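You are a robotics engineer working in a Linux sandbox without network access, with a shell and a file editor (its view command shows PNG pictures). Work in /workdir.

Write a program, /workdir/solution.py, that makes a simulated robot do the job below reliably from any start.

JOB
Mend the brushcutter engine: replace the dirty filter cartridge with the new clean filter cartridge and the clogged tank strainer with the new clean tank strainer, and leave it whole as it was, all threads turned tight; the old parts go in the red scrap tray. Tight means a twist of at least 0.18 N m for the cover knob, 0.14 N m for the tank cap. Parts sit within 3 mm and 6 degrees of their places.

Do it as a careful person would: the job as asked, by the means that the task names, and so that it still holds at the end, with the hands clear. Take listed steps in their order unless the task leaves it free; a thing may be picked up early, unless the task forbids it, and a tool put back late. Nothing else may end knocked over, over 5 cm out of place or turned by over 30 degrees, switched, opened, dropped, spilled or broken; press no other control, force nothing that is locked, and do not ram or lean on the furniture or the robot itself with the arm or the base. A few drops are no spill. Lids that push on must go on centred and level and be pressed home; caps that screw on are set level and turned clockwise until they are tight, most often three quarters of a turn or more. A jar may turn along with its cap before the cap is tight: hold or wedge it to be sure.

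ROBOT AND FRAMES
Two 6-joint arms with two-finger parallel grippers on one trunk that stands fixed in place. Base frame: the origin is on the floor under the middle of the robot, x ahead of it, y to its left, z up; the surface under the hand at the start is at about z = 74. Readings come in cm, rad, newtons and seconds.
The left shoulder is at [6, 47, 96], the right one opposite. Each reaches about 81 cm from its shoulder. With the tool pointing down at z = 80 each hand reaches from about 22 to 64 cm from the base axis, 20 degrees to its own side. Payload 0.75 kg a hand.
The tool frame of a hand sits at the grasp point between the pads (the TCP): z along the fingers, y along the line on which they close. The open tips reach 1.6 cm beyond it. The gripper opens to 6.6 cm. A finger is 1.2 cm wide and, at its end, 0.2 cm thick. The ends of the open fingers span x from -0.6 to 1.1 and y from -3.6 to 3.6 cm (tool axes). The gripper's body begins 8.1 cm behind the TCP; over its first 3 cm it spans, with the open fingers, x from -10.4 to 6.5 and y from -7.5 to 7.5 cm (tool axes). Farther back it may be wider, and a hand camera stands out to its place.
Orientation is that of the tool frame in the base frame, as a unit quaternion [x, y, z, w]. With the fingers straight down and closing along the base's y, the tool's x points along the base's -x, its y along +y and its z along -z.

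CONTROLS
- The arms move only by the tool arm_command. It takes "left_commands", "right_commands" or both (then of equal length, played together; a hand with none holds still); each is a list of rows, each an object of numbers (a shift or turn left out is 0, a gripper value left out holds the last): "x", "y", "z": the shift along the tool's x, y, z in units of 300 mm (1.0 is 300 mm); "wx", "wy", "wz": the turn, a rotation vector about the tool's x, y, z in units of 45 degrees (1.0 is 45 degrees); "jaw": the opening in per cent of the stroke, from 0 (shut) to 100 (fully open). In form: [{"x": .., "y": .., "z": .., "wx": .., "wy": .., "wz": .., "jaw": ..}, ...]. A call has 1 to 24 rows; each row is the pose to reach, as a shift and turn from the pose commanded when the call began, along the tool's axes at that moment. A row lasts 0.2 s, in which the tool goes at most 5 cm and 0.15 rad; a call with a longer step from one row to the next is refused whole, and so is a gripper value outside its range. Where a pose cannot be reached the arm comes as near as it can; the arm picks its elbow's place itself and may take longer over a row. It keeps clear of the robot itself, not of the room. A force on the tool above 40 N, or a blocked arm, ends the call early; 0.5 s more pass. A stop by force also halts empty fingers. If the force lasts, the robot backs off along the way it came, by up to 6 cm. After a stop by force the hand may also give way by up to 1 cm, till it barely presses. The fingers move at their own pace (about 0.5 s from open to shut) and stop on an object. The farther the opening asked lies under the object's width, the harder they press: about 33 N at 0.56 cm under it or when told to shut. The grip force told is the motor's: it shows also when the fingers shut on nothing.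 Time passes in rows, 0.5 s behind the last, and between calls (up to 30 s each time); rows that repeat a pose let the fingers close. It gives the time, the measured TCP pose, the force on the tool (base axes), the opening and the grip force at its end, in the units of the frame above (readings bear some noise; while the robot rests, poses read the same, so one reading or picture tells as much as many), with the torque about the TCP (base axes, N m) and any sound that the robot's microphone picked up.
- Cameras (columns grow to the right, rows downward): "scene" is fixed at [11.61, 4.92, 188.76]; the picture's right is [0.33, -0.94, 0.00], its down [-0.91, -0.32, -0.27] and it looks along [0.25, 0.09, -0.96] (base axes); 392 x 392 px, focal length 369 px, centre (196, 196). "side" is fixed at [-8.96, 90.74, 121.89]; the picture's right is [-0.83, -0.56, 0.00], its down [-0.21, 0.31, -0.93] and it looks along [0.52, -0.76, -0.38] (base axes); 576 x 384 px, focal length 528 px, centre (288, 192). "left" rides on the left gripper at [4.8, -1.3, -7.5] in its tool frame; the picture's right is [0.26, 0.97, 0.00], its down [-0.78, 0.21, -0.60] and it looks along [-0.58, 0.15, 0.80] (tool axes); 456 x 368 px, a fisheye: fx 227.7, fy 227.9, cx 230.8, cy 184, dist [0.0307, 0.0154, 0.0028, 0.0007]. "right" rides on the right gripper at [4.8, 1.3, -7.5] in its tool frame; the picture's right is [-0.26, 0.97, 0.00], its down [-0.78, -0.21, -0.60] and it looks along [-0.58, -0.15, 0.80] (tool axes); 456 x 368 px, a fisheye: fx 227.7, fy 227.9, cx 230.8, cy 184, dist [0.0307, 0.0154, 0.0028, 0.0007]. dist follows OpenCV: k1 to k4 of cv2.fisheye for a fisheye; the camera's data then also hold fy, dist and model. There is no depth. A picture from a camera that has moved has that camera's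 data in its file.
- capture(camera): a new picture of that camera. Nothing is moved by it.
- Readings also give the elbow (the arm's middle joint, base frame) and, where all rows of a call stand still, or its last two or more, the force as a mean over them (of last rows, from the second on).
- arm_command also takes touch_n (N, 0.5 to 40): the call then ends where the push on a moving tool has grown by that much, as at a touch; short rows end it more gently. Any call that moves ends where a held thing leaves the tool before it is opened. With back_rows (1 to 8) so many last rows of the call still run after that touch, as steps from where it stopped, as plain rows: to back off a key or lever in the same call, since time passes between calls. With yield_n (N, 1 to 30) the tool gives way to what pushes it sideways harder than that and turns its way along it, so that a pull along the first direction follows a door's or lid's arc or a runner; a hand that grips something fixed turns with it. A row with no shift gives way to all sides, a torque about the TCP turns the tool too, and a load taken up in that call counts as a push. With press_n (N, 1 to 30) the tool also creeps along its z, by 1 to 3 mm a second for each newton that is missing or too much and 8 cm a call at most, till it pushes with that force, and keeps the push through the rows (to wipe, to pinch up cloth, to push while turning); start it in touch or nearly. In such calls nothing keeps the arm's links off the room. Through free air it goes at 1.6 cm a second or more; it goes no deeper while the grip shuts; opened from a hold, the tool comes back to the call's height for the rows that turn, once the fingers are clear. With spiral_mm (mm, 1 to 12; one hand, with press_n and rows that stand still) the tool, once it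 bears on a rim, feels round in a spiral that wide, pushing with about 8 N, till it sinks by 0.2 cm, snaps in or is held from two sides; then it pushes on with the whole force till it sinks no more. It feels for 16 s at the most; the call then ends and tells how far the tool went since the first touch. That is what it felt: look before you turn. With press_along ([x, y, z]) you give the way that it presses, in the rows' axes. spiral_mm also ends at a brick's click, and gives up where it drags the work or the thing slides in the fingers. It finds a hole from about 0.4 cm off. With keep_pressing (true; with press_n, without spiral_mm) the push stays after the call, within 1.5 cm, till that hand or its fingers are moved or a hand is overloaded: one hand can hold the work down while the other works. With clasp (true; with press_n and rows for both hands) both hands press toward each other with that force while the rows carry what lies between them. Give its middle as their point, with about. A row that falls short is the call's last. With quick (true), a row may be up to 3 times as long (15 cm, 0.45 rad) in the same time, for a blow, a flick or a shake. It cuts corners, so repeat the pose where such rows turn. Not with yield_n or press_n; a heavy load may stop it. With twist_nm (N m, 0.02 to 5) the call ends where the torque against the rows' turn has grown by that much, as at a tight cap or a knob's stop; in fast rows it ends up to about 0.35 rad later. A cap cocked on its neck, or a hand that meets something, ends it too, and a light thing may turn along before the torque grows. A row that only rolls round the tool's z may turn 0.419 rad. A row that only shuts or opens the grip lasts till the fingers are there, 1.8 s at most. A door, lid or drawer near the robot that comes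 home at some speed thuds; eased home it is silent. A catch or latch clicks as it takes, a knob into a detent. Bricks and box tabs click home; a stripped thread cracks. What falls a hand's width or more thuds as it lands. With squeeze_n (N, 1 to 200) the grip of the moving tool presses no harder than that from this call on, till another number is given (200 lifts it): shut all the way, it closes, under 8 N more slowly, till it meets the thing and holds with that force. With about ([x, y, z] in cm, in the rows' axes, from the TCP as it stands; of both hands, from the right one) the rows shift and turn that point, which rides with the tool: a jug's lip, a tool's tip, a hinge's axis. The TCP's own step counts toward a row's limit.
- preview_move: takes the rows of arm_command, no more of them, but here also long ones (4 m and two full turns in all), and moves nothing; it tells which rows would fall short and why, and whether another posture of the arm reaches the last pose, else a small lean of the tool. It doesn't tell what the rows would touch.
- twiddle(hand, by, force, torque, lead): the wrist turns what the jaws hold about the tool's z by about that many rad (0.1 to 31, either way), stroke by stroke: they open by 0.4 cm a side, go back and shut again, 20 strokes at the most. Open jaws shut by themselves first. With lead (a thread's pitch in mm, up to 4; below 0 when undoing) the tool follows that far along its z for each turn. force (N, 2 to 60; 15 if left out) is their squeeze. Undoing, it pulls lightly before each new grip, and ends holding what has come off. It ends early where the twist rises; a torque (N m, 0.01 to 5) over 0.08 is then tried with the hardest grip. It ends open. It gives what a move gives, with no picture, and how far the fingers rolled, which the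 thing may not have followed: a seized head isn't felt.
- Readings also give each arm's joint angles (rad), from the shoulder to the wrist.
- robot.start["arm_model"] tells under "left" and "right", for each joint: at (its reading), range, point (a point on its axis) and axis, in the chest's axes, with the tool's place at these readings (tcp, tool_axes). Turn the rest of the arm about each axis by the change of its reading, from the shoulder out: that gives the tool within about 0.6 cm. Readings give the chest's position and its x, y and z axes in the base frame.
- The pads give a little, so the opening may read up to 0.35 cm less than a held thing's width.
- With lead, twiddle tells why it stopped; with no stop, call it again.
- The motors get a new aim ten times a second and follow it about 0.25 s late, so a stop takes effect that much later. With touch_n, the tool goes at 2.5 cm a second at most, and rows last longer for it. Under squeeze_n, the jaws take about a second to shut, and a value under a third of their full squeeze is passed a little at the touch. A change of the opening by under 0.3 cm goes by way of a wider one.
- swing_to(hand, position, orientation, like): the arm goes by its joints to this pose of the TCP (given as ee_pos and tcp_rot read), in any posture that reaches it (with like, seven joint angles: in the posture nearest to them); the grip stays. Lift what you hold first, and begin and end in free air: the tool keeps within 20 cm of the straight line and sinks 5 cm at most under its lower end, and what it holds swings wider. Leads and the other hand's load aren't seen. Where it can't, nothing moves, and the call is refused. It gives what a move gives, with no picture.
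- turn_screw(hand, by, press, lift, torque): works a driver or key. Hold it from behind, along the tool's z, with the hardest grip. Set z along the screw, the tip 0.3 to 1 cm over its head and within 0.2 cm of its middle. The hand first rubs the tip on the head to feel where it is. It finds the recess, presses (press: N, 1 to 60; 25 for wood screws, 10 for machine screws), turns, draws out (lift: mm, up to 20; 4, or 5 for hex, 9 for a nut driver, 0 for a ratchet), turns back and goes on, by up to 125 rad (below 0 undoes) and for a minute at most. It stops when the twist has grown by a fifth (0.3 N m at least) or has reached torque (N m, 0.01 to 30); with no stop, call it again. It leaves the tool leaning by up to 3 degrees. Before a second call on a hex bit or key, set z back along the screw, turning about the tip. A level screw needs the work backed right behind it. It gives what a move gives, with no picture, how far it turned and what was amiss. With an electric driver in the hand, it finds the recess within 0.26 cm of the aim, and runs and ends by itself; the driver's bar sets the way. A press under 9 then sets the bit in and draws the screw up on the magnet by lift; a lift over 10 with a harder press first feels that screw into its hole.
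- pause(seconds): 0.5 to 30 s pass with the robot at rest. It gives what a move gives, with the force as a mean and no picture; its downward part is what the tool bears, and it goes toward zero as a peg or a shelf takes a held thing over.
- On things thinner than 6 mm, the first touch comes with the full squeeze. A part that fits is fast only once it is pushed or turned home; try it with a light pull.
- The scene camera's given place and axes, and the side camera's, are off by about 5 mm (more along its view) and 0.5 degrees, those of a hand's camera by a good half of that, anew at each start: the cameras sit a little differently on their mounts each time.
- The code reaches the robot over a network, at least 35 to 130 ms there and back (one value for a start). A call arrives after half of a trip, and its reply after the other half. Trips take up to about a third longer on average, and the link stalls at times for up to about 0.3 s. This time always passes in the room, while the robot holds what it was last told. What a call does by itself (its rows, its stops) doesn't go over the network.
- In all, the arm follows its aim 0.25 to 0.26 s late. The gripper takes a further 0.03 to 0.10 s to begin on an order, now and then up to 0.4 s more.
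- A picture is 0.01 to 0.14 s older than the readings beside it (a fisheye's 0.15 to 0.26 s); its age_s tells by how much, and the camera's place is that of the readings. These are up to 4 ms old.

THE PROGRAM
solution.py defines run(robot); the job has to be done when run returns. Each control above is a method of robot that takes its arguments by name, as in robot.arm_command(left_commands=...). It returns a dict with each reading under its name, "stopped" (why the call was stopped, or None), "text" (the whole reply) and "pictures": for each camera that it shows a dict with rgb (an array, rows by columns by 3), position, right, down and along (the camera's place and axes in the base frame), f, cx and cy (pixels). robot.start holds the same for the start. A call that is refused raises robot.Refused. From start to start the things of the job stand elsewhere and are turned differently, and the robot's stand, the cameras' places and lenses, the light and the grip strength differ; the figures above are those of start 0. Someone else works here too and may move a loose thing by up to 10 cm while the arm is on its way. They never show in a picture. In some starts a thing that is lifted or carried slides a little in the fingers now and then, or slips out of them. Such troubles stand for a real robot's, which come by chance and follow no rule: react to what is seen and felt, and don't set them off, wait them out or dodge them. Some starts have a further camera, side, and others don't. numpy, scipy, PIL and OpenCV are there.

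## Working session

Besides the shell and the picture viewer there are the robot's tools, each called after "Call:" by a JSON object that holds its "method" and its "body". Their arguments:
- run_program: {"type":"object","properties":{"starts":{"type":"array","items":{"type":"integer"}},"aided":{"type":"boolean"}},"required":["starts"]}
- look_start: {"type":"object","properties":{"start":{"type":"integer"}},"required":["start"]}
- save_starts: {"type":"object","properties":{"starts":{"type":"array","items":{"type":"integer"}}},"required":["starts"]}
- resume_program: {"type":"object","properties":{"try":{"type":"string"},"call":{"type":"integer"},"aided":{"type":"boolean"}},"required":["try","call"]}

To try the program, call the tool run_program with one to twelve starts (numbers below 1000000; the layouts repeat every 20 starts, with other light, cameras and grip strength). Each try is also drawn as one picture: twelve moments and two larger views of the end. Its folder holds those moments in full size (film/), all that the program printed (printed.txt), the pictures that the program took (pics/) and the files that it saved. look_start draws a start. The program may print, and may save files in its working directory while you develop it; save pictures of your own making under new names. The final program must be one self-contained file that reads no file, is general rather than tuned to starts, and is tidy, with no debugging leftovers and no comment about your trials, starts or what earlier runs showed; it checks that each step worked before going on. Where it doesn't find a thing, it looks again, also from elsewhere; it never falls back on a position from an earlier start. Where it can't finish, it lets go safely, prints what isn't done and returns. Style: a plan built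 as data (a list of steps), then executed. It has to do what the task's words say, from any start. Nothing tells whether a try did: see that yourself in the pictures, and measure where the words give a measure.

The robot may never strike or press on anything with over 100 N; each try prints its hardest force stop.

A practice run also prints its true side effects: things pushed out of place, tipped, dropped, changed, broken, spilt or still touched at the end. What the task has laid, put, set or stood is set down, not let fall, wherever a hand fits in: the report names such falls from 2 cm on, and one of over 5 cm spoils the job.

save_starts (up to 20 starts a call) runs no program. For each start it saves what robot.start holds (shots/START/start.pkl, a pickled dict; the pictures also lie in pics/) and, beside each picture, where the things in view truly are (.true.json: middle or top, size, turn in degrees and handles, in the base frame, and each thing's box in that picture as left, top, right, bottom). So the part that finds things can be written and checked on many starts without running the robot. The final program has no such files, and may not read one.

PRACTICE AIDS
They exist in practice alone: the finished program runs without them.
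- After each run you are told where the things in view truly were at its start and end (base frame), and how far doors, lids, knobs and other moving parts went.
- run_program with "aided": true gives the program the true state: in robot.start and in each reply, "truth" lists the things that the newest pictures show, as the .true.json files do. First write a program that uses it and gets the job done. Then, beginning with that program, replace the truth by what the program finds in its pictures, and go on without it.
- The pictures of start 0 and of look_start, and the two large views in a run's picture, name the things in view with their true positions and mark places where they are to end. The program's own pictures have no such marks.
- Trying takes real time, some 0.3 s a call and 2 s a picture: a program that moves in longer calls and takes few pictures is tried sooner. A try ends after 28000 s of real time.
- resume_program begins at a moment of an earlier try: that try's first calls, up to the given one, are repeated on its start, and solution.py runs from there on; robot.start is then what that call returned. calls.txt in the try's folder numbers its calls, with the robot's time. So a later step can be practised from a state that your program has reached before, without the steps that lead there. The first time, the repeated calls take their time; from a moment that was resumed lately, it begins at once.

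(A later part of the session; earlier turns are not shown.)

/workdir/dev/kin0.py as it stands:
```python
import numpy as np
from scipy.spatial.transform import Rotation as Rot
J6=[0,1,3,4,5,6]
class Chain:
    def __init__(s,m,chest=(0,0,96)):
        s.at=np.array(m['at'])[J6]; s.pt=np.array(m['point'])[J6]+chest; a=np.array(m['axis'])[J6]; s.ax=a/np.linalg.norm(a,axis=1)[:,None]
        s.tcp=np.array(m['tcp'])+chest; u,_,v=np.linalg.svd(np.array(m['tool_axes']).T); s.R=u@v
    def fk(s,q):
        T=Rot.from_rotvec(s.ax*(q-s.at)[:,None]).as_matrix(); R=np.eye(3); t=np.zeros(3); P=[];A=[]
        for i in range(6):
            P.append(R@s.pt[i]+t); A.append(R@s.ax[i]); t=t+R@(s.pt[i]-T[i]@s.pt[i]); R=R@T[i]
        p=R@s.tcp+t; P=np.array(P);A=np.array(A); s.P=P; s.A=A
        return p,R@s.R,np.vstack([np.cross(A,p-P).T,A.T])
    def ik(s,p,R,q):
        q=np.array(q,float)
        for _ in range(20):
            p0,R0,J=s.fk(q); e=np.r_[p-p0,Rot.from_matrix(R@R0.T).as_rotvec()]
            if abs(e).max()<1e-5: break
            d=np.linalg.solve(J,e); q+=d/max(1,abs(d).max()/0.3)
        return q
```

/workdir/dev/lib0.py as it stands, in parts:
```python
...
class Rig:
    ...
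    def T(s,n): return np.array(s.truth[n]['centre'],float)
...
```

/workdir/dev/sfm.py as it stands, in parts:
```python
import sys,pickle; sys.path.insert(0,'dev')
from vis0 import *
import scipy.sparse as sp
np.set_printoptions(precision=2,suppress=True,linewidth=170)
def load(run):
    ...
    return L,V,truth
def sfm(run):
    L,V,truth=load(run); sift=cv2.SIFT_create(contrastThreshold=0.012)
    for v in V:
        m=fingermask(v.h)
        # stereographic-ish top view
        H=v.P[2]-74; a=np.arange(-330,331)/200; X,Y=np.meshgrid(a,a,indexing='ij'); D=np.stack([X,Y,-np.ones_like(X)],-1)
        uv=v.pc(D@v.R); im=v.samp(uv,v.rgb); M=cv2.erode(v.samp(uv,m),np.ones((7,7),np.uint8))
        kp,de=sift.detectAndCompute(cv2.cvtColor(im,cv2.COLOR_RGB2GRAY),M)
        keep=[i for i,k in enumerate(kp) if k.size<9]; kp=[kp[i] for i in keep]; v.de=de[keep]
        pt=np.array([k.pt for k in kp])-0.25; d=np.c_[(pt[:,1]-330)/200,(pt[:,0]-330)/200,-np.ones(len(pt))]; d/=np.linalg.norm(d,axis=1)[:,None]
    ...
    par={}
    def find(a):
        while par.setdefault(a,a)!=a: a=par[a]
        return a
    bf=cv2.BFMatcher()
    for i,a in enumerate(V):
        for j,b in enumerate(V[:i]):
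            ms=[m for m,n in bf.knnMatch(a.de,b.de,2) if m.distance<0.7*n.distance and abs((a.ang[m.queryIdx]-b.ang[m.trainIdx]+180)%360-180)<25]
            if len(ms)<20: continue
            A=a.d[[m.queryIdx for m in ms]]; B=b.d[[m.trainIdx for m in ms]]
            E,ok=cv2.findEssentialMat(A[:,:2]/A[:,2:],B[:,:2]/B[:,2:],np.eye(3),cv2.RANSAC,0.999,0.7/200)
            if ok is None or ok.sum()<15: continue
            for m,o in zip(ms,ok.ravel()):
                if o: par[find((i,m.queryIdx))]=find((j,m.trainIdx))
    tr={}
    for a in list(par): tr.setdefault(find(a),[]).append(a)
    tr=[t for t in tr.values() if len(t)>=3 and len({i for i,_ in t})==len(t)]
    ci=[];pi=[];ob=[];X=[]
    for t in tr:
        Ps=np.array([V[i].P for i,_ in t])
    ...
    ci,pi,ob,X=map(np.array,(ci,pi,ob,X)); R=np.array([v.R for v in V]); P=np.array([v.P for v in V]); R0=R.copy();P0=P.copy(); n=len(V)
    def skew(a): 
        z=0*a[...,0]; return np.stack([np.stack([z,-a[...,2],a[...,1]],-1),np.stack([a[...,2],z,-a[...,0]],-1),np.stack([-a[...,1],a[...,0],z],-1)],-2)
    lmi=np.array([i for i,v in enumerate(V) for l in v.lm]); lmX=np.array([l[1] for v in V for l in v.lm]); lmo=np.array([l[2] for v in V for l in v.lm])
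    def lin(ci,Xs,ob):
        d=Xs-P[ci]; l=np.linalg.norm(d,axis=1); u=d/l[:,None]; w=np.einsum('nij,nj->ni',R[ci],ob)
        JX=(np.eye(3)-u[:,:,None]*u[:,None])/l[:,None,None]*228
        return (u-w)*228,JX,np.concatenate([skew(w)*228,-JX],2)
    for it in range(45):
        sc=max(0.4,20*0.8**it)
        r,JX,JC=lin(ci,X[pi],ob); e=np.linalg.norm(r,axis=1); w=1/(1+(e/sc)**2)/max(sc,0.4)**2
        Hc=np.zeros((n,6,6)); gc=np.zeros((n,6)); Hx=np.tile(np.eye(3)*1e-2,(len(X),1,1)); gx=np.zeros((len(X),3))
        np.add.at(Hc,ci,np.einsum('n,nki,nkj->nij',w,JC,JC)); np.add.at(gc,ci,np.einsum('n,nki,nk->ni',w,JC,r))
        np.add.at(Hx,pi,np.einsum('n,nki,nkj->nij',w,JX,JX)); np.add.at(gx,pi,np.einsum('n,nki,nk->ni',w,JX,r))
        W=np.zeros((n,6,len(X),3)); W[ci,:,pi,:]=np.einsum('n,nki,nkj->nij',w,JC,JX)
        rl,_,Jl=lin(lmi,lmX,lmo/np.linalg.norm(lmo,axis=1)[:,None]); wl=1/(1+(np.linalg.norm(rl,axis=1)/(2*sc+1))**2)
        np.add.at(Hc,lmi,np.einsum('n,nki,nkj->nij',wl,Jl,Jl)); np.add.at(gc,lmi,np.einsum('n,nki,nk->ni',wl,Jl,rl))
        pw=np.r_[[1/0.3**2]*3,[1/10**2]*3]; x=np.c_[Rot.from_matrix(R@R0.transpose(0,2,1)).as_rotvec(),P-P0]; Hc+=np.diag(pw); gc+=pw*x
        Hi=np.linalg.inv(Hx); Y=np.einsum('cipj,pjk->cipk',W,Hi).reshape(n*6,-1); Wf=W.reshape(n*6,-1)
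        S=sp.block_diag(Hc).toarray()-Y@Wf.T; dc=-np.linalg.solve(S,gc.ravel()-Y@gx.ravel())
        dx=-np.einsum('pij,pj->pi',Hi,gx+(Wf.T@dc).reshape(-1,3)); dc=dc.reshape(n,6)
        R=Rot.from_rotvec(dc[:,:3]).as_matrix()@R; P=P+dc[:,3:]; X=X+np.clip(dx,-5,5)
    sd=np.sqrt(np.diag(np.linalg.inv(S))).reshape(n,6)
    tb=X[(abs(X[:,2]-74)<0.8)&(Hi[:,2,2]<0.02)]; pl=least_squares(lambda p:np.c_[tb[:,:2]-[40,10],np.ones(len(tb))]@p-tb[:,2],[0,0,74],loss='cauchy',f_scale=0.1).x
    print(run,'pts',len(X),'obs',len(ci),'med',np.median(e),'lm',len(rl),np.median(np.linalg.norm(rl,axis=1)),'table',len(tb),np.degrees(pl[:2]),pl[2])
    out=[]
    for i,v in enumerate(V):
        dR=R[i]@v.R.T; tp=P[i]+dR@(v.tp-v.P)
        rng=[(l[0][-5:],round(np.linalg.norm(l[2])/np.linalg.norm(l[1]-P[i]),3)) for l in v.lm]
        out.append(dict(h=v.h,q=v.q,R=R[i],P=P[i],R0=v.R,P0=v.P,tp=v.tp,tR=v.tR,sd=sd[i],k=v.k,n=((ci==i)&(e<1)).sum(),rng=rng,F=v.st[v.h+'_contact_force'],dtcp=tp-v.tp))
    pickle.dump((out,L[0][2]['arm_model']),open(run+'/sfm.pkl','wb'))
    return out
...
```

```bash
cd /workdir; python3 - <<'E'
s=open('dev/sfm.py').read()
s=s.replace("from vis0 import *","from vis0 import *\nfrom kin0 import *")
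s=s.replace("def sfm(run):",'''D=np.pi/180
def feats(C,q,P):
    p,R,J=C.fk(q); A=C.A; tw=np.vstack([A.T,np.cross(A,P-C.P).T])
    pts=[(C.P[1]+C.P[2])/2,(C.P[2]+C.P[4])/2,C.P[4]+R[:,2]*9]; m=[0.8,0.75,1.0]; first=[0,0,1,2,2,2]
    tau=np.array([sum(np.cross(pts[k]-C.P[j],[0,0,-m[k]*0.0981])@A[j] for k in range(first[j],3)) for j in range(6)])
    Z=np.zeros((3,3)); I=np.eye(3); rot=lambda o,M:np.vstack([M,np.cross(M.T,P-o).T])
    un=lambda a:a/np.linalg.norm(a)
    return {'off':tw*D,'flex':(tw*tau)[:,[1,2,4]]*D,'camr':rot(P,R)*D,'camp':np.vstack([Z,R]),'baser':rot(C.P[0],I)*D,'basep':np.vstack([Z,I]),
      'toolr':rot(p,R)*D,'sin':np.hstack([tw*np.sin(q),tw*np.cos(q)])*D,'len':np.vstack([np.zeros((3,2)),np.array([un(C.P[2]-C.P[1]),un(C.P[4]-C.P[2])]).T])}
SD={'off':2,'flex':0.4,'camr':0.3,'camp':0.3,'baser':0.5,'basep':0.3,'toolr':1,'sin':0.3,'len':0.1}
def prior(V,am,SD,nj=0.1,nr=0.05,npos=0.02):
    n=len(V); K=np.zeros((6*n,6*n))
    for h in('left','right'):
        C=Chain(am[h]); F=[feats(C,v['q'][J6],v['P0']) for v in V]
        Ph=np.vstack([np.hstack([f[k]*SD[k] for k in SD])*(v['h']==h) for f,v in zip(F,V)]); K+=Ph@Ph.T
        K+=sp.block_diag([(f['off']*nj)@(f['off']*nj).T*(v['h']==h) for f,v in zip(F,V)]).toarray()
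    return K+np.diag(np.tile([(nr*D)**2]*3+[npos**2]*3,n))
def sfm(run):''')
s=s.replace("    for it in range(45):","    Ki=np.linalg.inv(prior([dict(h=v.h,q=v.q,P0=v.P) for v in V],L[0][2]['arm_model'],SD))\n    for it in range(45):")
s=s.replace("; Hc+=np.diag(pw); gc+=pw*x","")
s=s.replace("dc=-np.linalg.solve(S,gc.ravel()-Y@gx.ravel())","S0=S; g0=gc.ravel()-Y@gx.ravel(); S=S+Ki; dc=-np.linalg.solve(S,g0+Ki@x.ravel())")
s=s.replace("pickle.dump((out,L[0][2]['arm_model'])","pickle.dump((out,L[0][2]['arm_model'],S0,S0@x.ravel()-g0)")
s=s.replace("if len(ms)<20","if len(ms)<12").replace("ok.sum()<15","ok.sum()<10").replace("contrastThreshold=0.012","contrastThreshold=0.006")
open('dev/sfm.py','w').write(s)
E
time python3 dev/sfm.py runs/003_start{0,1,2}; cat > tmp/t.py <<'E'
import sys; sys.path.insert(0,'dev')
from sfm import *
for o in pickle.load(open('runs/003_start2/sfm.pkl','rb'))[0]: print(o['h'][0],o['n'],o['q'][[0,1,3,5,6]],np.degrees(Rot.from_matrix(o['R']@o['R0'].T).as_rotvec()),o['dtcp'],'%.2f'%np.degrees(o['sd'][:3]).max(),[float(r[1]) for r in o['rng']])
E
python3 tmp/t.py
```

```text
runs/003_start0 pts 873 obs 5070 med 0.17914347948334125 lm 33 0.2739204199867022 table 252 [-0.05 -0.26] 74.22062649963269
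runs/003_start1 pts 851 obs 4549 med 0.17872372337954925 lm 31 0.2893482687234066 table 219 [-0.11 -0.17] 74.13481378618617
runs/003_start2 pts 781 obs 4592 med 0.16912749718438835 lm 29 0.4511486970326686 table 228 [-0.27 -0.14] 74.12731095287525
r 69 [1.08 0.44 0.93 1.79 1.07] [-1.05  1.36  0.77] [-0.04 -0.13  0.71] 0.23 []
l 97 [0.87 0.1  1.34 1.72 0.87] [ 1.75 -1.82 -1.44] [ 0.31 -0.15  0.06] 0.22 [1.019, 1.001]
l 54 [ 0.06 -0.31  1.97  1.49 -0.01] [ 2.44 -0.32 -1.84] [-0.01  0.13  0.14] 0.24 [0.969]
l 23 [0.11 0.19 1.93 1.01 0.  ] [ 2.12 -0.31 -2.72] [ 0.04 -0.06  0.07] 0.24 [0.988]
l 86 [0.85 0.09 1.72 1.32 0.02] [ 1.6  -1.78 -2.18] [ 0.17 -0.14  0.07] 0.23 [0.996, 1.006]
l 20 [ 0.84  0.22  1.87  1.04 -0.01] [ 1.55 -1.57 -2.71] [ 0.11 -0.12 -0.04] 0.23 [0.995]
l 180 [ 0.67  0.47  1.06  1.59 -0.01] [ 1.91 -1.56 -1.59] [ 0.13 -0.16 -0.01] 0.23 [1.009]
l 171 [0.67 0.52 1.24 1.37 0.  ] [ 1.89 -1.51 -2.08] [ 0.12 -0.17 -0.02] 0.23 [1.013]
l 82 [0.67 0.52 1.26 1.37 1.05] [ 2.13 -1.35 -2.18] [ 0.28 -0.1  -0.02] 0.23 [1.019]
l 10 [0.67 0.52 1.27 1.36 2.09] [ 2.02 -1.15 -2.24] [0.35 0.02 0.02] 0.23 [1.011, 0.995, 0.981]
l 86 [0.67 0.52 1.28 1.36 1.05] [ 2.12 -1.35 -2.2 ] [ 0.29 -0.11 -0.03] 0.23 [1.016]
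l 166 [0.67 0.52 1.27 1.37 0.01] [ 1.89 -1.49 -2.14] [ 0.13 -0.14 -0.04] 0.23 [1.016]
l 105 [ 0.67  0.52  1.26  1.36 -1.05] [ 1.68 -1.37 -2.1 ] [-0.01 -0.02 -0.01] 0.22 [1.006, 0.987]
l 0 [ 0.67  0.51  1.26  1.37 -2.1 ] [ 1.68 -1.14 -2.14] [ 0.07  0.15 -0.03] 0.27 [1.004]
l 98 [ 0.67  0.51  1.26  1.37 -1.05] [ 1.66 -1.38 -2.09] [ 0.03 -0.02 -0.06] 0.22 [1.01, 0.986]
l 161 [0.67 0.51 1.27 1.36 0.  ] [ 1.91 -1.52 -2.11] [ 0.14 -0.17 -0.02] 0.23 [1.015]
l 152 [ 0.58  0.51  1.23  1.38 -0.  ] [ 2.09 -1.41 -2.02] [ 0.13 -0.12  0.  ] 0.23 []
l 186 [ 0.67  0.51  1.25  1.37 -0.  ] [ 1.91 -1.51 -2.05] [ 0.11 -0.16 -0.01] 0.23 [1.012]
l 103 [ 0.73  0.47  1.37  1.32 -0.  ] [ 1.79 -1.53 -2.35] [ 0.1  -0.19 -0.05] 0.23 [1.016]
l 182 [ 0.67  0.49  1.28  1.36 -0.  ] [ 1.91 -1.54 -2.07] [ 0.12 -0.17 -0.01] 0.23 [1.014]
l 112 [0.67 0.55 1.33 1.25 0.  ] [ 1.86 -1.47 -2.31] [ 0.16 -0.13 -0.03] 0.23 [1.017]
l 120 [ 0.67  0.55  1.27  1.37 -0.  ] [ 1.83 -1.43 -2.2 ] [ 0.14 -0.14 -0.05] 0.23 [1.017]
l 101 [0.67 0.26 1.72 0.72 0.  ] [ 2.17 -1.79 -2.34] [-0.01 -0.33 -0.02] 0.23 []
l 172 [0.88 0.69 0.9  0.89 0.  ] [ 2.02 -2.48 -1.41] [-0.18 -0.41 -0.11] 0.23 []
l 153 [ 0.88  0.75  0.89  0.89 -0.  ] [ 1.96 -2.42 -1.59] [-0.16 -0.39 -0.1 ] 0.23 []
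l 151 [0.88 0.71 0.91 0.87 1.04] [ 2.21 -2.44 -1.52] [-0.01 -0.4  -0.01] 0.23 []
l 7 [1.14 0.59 0.94 1.59 0.01] [ 1.07 -2.17 -1.57] [ 0.12 -0.26 -0.11] 0.23 []
l 113 [ 0.84  0.01  1.63  1.5  -0.01] [ 1.63 -1.83 -1.83] [ 0.19 -0.12  0.02] 0.22 [0.997]
l 55 [ 0.06 -0.31  1.96  1.49 -0.03] [ 2.49 -0.29 -1.84] [-0.02  0.13  0.13] 0.24 [0.971]
r 129 [0.49 0.51 1.06 1.57 0.  ] [-0.85  1.91  0.62] [-0.32 -0.06  0.64] 0.24 []
r 102 [ 0.49  0.59  1.31  1.24 -0.01] [-0.84  1.98  0.64] [-0.33 -0.05  0.6 ] 0.25 []
r 26 [ 0.49  0.54  1.07  1.57 -1.04] [-1.19  1.74  0.56] [-0.26 -0.3   0.67] 0.25 []
r 18 [ 0.94  0.28  1.42  1.44 -0.01] [-1.32  1.55  0.61] [-0.22 -0.27  0.69] 0.23 []
r 0 [ 0.94  0.27  1.44  1.43 -1.56] [-1.7   0.96  0.64] [ 0.07 -0.54  0.67] 0.30 []
r 16 [ 0.93  0.27  1.45  1.43 -0.01] [-1.38  1.53  0.7 ] [-0.22 -0.28  0.67] 0.23 []
r 10 [0.93 0.27 1.44 1.43 1.57] [-0.79  1.28  0.81] [0.01 0.   0.67] 0.24 []
r 48 [1.13 0.6  0.9  1.63 0.01] [-1.62  1.3   0.7 ] [-0.15 -0.4   0.72] 0.23 [0.989]
r 220 [ 0.8   0.65  0.87  1.23 -0.01] [-1.41  1.52  0.68] [-0.32 -0.24  0.41] 0.23 []
r 201 [ 0.8   0.69  0.89  1.21 -0.01] [-1.38  1.54  0.67] [-0.28 -0.23  0.4 ] 0.23 []
r 118 [0.8  0.53 1.32 0.71 0.01] [-1.56  1.46  0.65] [-0.25 -0.24  0.16] 0.24 []
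r 100 [ 0.79  0.59  0.92  1.2  -1.04] [-1.72  1.19  0.51] [-0.17 -0.48  0.35] 0.23 []
r 156 [0.8  0.62 0.9  1.2  1.04] [-0.99  1.28  0.86] [-0.12 -0.04  0.43] 0.23 []
r 213 [0.8  0.64 0.9  1.22 0.01] [-1.37  1.48  0.7 ] [-0.28 -0.25  0.38] 0.23 []
real	0m53.736s
user	1m12.074s
sys	0m3.756s
```

```bash
cd /workdir; cat > tmp/t.py <<'E'
import sys; sys.path.insert(0,'dev')
from sfm import *
from scipy.optimize import minimize
data=[pickle.load(open(f'runs/003_start{s}/sfm.pkl','rb')) for s in range(3)]
names=list(SD)+['n%d'%j for j in range(6)]+['nr','np']+['b%d'%j for j in range(6)]
Ks=[];PH=[]
for V,am,S,b in data:
    n=len(V); K={k:np.zeros((6*n,6*n)) for k in names}; ph={}
    for h in('left','right'):
        C=Chain(am[h]); F=[feats(C,v['q'][J6],v['P0']) for v in V]
        for k in SD: P=np.vstack([f[k]*(v['h']==h) for f,v in zip(F,V)]); K[k]+=P@P.T; ph[h,k]=P
        sg=np.zeros(6); last=None; G=[]
        for v in V:
            if v['h']==h:
                if last is not None: d=v['q'][J6]-last; sg=np.clip(sg+d/0.005,-1,1)
                last=v['q'][J6]
            G.append(sg.copy())
        for j in range(6):
            K['n%d'%j]+=sp.block_diag([np.outer(f['off'][:,j],f['off'][:,j])*(v['h']==h) for f,v in zip(F,V)]).toarray()
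            P=np.concatenate([f['off'][:,j]*(v['h']==h)*g[j] for f,v,g in zip(F,V,G)]); K['b%d'%j]+=np.outer(P,P); ph[h,'b%d'%j]=P[:,None]
    K['nr']=np.diag(np.tile([D*D]*3+[0]*3,n)); K['np']=np.diag(np.tile([0]*3+[1.]*3,n)); Ks.append(K); PH.append(ph)
def nll(x):
    t=0; g=np.zeros(len(x))
    for (V,am,S,b),Kk in zip(data,Ks):
        K=sum(np.exp(2*a)*Kk[k] for a,k in zip(x,names)); M=np.eye(len(K))+S@K; Mi=np.linalg.inv(M); al=Mi@b
        t+=0.5*np.linalg.slogdet(M)[1]-0.5*b@K@al; W=Mi@S-np.outer(al,al)
        g+=[np.exp(2*a)*(W*Kk[k]).sum() for a,k in zip(x,names)]
    return t,g
x0=np.log(list(SD.values())+[0.1]*6+[0.05,0.02]+[0.1]*6); t0=nll(x0)[0]
r=minimize(lambda x:(nll(x)[0]-t0,nll(x)[1]),x0,jac=True,method='L-BFGS-B',bounds=[(-6,2)]*len(x0)); print(r.fun,{k:round(float(np.exp(a)),3) for k,a in zip(names,r.x)})
for (V,am,S,b),Kk,ph in zip(data,Ks,PH):
    K=sum(np.exp(2*a)*Kk[k] for a,k in zip(r.x,names)); al=np.linalg.solve(np.eye(len(K))+S@K,b)
    for h in('left','right'): print(h,*[f"{k} {np.exp(2*r.x[names.index(k)])*ph[h,k].T@al}" for k in ('off','flex','camr','camp','baser','toolr')])
E
time python3 tmp/t.py
```

```text
-482.32971901644487 {'off': 1.387, 'flex': 0.002, 'camr': 0.191, 'camp': 0.257, 'baser': 0.36, 'basep': 0.282, 'toolr': 0.002, 'sin': 0.02, 'len': 0.027, 'n0': 0.002, 'n1': 0.002, 'n2': 0.002, 'n3': 0.013, 'n4': 0.035, 'n5': 0.027, 'nr': 0.002, 'np': 0.013, 'b0': 0.009, 'b1': 0.002, 'b2': 0.002, 'b3': 0.008, 'b4': 0.002, 'b5': 0.015}
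left off [ 0.32 -0.14 -0.13 -0.73  1.67  0.18] flex [-0. -0. -0.] camr [0.02 0.22 0.  ] camp [-0.28 -0.05  0.26] baser [-0.23  0.09 -0.02] toolr [ 0.  0. -0.]
right off [-0.84 -0.66 -0.87  2.56  2.58  0.35] flex [-0. -0. -0.] camr [-0.22  0.1  -0.01] camp [ 0.06  0.22 -0.19] baser [-0.1   0.8  -0.06] toolr [-0.  0.  0.]
left off [-0.41 -0.24 -0.5   0.88 -0.1  -2.86] flex [ 0. -0.  0.] camr [ 0.23 -0.02  0.05] camp [ 0.58 -0.12 -0.38] baser [-0.12  0.53  0.03] toolr [ 0. -0.  0.]
right off [-1.11  0.09 -0.05  3.74 -0.09 -3.86] flex [-0. -0. -0.] camr [-0.06  0.2  -0.08] camp [ 0.15  0.25 -0.39] baser [-0.01 -0.15 -0.07] toolr [-0.  0. -0.]
left off [ 0.45  0.24 -0.07 -2.12  0.08 -1.2 ] flex [ 0. -0. -0.] camr [-0.15 -0.21  0.04] camp [-0.04 -0.17 -0.01] baser [ 0.15 -0.16 -0.03] toolr [-0. -0.  0.]
right off [ 0.04 -0.18 -0.16  0.04  1.65 -0.72] flex [-0. -0. -0.] camr [-0.15  0.35 -0.02] camp [ 0.13  0.24 -0.29] baser [-0.04  0.41  0.  ] toolr [-0.  0. -0.]
real	0m9.940s
user	0m19.039s
sys	0m0.394s
```

```bash
cd /workdir; cat > tmp/t.py <<'E'
import sys,pickle; sys.path.insert(0,'dev')
from kin0 import *
np.set_printoptions(precision=2,suppress=True,linewidth=170)
rows=[]
for ri,run in enumerate(('002_start0','003_start0','003_start1','003_start2','005_start0','005_start4')):
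  L=pickle.load(open('runs/'+run+'/log.pkl','rb')); s=L[0][2]
  for h in('left','right'):
    C=Chain(s['arm_model'][h]); q=np.array(s[h+'_joint angles'])[J6]; pc,Rc,_=C.fk(C.at); qc=q.copy(); play=np.zeros(6); W=np.radians([.15,.8,.5,.2,.25,.2]); mine=[]
    for n,kw,o in L[1:]:
        if h+'_commands' not in kw: continue
        for r in kw[h+'_commands']:
            p=pc+Rc@np.array([r.get(a,0) for a in 'xyz'])*30; R=Rc@Rot.from_rotvec(np.array([r.get('w'+a,0) for a in 'xyz'])*np.pi/4).as_matrix()
            qn=C.ik(p,R,np.array(o[h+'_joint angles'])[J6]); play=np.clip(play+(qn-qc)/W,-1,1); qc=qn
        pc,Rc=p,R; q=np.array(o[h+'_joint angles'])[J6]; p,R,J=C.fk(q)
        if q[2]<0.8: break
        pts=[(C.P[1]+C.P[2])/2,(C.P[2]+C.P[4])/2,C.P[4]+R[:,2]*9]; m=[0.8,0.75,1.0]; first=[0,0,1,2,2,2]
        tau=np.array([sum(np.cross(pts[k]-C.P[j],[0,0,-m[k]*0.0981])@C.A[j] for k in range(first[j],3)) for j in range(6)])
        tq=J.T@np.r_[np.array(o[h+'_contact_force'])/100,o[h+'_torque']]
        rows.append((np.degrees(qc-q),play.copy(),tau,tq,np.full(6,ri*2+(h=='right'))))
U,S,T,Q,I=np.array(rows).transpose(1,0,2)
for j in range(6):
    A=np.c_[np.ones(len(U)),T[:,j],S[:,j],S[:,j]*abs(T[:,j])]; x=np.linalg.lstsq(A,U[:,j],rcond=1e-3)[0]; res=U[:,j]-A@x
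    y=np.linalg.lstsq(A,Q[:,j],rcond=1e-3)[0]
    print(j,'tau',T[:,j].min().round(2),T[:,j].max().round(2),x,'res %.2f'%res.std(),np.array([res[I[:,0]==i].mean() for i in range(12)]),'| torque',y,'%.2f'%(Q[:,j]-A@y).std())
    if j in(1,2): print('    d per run',np.array([np.polyfit(S[I[:,0]==i,j],U[I[:,0]==i,j],1)[0] for i in range(12)]))
E
python3 tmp/t.py
```

```text
0 tau 0.0 0.0 [0.04 0.   0.08 0.  ] res 0.19 [-0.05 -0.11 -0.09 -0.03  0.05  0.03  0.02  0.14 -0.04  0.34 -0.01 -0.15] | torque [-0.01  0.   -0.03  0.  ] 0.20
1 tau 1.99 9.78 [ 0.35 -0.11  0.18  0.07] res 0.24 [-0.02  0.43 -0.07  0.28 -0.15  0.09  0.    0.14 -0.04 -0.04  0.06 -0.05] | torque [-0.37  0.08 -0.49  0.03] 0.50
    d per run [0.53 0.68 0.61 0.67 0.51 0.66 0.66 0.56 0.69 0.61 0.66 0.62]
2 tau 2.36 4.6 [-0.91  0.23  0.35  0.01] res 0.36 [ 0.06 -0.43  0.08 -0.19  0.18 -0.13  0.12 -0.03 -0.   -0.48  0.03 -0.04] | torque [-0.94  0.24  0.93 -0.46] 0.62
    d per run [0.35 0.87 0.42 0.21 0.41 0.55 0.33 0.39 0.38 0.46 0.46 0.33]
3 tau -0.04 0.03 [-0.19 11.94  0.19 11.08] res 0.36 [ 0.07 -0.02  0.1   0.04 -0.26  0.01 -0.   -0.21  0.07 -0.76  0.07  0.71] | torque [-0.   -0.85 -0.02 -2.42] 0.10
4 tau -0.13 0.55 [-0.01 -0.75  0.14  0.4 ] res 0.24 [-0.    0.25 -0.07  0.12 -0.07  0.09 -0.04  0.1  -0.06  0.15 -0.08  0.02] | torque [-0.09  2.15  0.22  1.8 ] 0.55
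5 tau -0.0 0.0 [0.11 0.   0.14 0.  ] res 0.25 [-0.01 -0.1  -0.09 -0.07  0.12 -0.09  0.04  0.01 -0.11  0.48 -0.06 -0.26] | torque [-0.   -0.   -0.01 -0.  ] 0.02
```

```bash
cd /workdir; cat > tmp/t.py <<'E'
import sys,pickle; sys.path.insert(0,'dev')
from kin0 import *
np.set_printoptions(precision=2,suppress=True,linewidth=170)
As=[];Us=[];names=[]
for ri,run in enumerate(('002_start0','003_start0','003_start1','003_start2','005_start0','005_start4')):
  L=pickle.load(open('runs/'+run+'/log.pkl','rb')); s=L[0][2]
  for h in('left','right'):
    C=Chain(s['arm_model'][h]); q=np.array(s[h+'_joint angles'])[J6]; pc,Rc,_=C.fk(C.at); p0=pc; qc=q.copy(); play=np.zeros(6); W=np.radians([.15,.8,.5,.2,.25,.2]); k=len(names)
    names.append((run,h,np.degrees(Rot.from_matrix(np.diag([-1.,1,-1])@Rc.T).as_rotvec())))
    for n,kw,o in L[1:]:
        if h+'_commands' not in kw: continue
        for r in kw[h+'_commands']:
            p=pc+Rc@np.array([r.get(a,0) for a in 'xyz'])*30; R=Rc@Rot.from_rotvec(np.array([r.get('w'+a,0) for a in 'xyz'])*np.pi/4).as_matrix()
            qn=C.ik(p,R,np.array(o[h+'_joint angles'])[J6]); play=np.clip(play+(qn-qc)/W,-1,1); qc=qn
        pc,Rc=p,R; q=np.array(o[h+'_joint angles'])[J6]; p,R,J=C.fk(q)
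        if q[2]<0.8: break
        pts=[(C.P[1]+C.P[2])/2,(C.P[2]+C.P[4])/2,C.P[4]+R[:,2]*9]; m=[0.8,0.75,1.0]; first=[0,0,1,2,2,2]
        tau=np.array([sum(np.cross(pts[k]-C.P[j],[0,0,-m[k]*0.0981])@C.A[j] for k in range(first[j],3)) for j in range(6)])
        A=np.zeros((6,24+72))
        for j in range(6): A[j,4*j:4*j+4]=[1,tau[j],play[j],play[j]*abs(tau[j])]
        A[:,24+6*k:30+6*k]=-np.degrees(np.linalg.solve(J,np.block([[np.eye(3),np.cross(np.eye(3),p-p0).T*np.pi/180],[np.zeros((3,3)),np.eye(3)*np.pi/180]])))
        As.append(A); Us.append(np.degrees(qc-q))
A=np.vstack(As); U=np.concatenate(Us); x=np.linalg.solve(A.T@A+0.05*np.eye(96),A.T@U)
print(x[:24].reshape(6,4),(U-A@x).reshape(-1,6).std(0))
for n,v in zip(names,x[24:].reshape(-1,6)): print(*n,v)
E
python3 tmp/t.py
```

```text
[[-0.01  0.    0.1   0.  ]
 [-0.05 -0.13  0.19  0.07]
 [-0.8   0.11  0.    0.11]
 [-0.04 -0.2   0.14  0.61]
 [ 0.02 -0.52  0.15  0.41]
 [ 0.03  0.01  0.15  0.01]] [0.13 0.2  0.28 0.12 0.22 0.17]
002_start0 left [-0.58 -0.54  0.14] [-0.05  0.07  0.44 -0.61 -0.6  -0.05]
002_start0 right [ 0.77 -0.43 -0.24] [-0.25 -0.09  0.62  0.52 -0.42  0.19]
003_start0 left [-0.58 -0.54  0.14] [-0.09  0.02  0.47 -0.59 -0.6  -0.02]
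003_start0 right [ 0.77 -0.43 -0.24] [-0.05 -0.01  0.82  0.89 -0.67 -0.04]
003_start1 left [-0.74 -0.41  0.14] [ 0.02  0.01  0.58 -0.86 -0.45  0.04]
003_start1 right [ 0.77 -0.38 -0.27] [-0.   -0.05  0.62  0.69 -0.54 -0.05]
003_start2 left [-0.66 -0.57  0.13] [-0.02  0.05  0.6  -0.78 -0.73 -0.01]
003_start2 right [ 0.81 -0.41 -0.3 ] [ 0.06 -0.04  0.81  1.05 -0.59 -0.19]
005_start0 left [-0.58 -0.54  0.14] [-0.07  0.05  0.43 -0.51 -0.48  0.07]
005_start0 right [ 0.77 -0.43 -0.24] [-0.07  0.    0.81  0.96 -0.44 -0.02]
005_start4 left [-0.68 -0.43  0.16] [-0.05  0.05  0.58 -0.65 -0.66  0.01]
005_start4 right [-0.7  -1.51  0.16] [ 0.06 -0.08  0.53 -0.51 -0.74  0.04]
```

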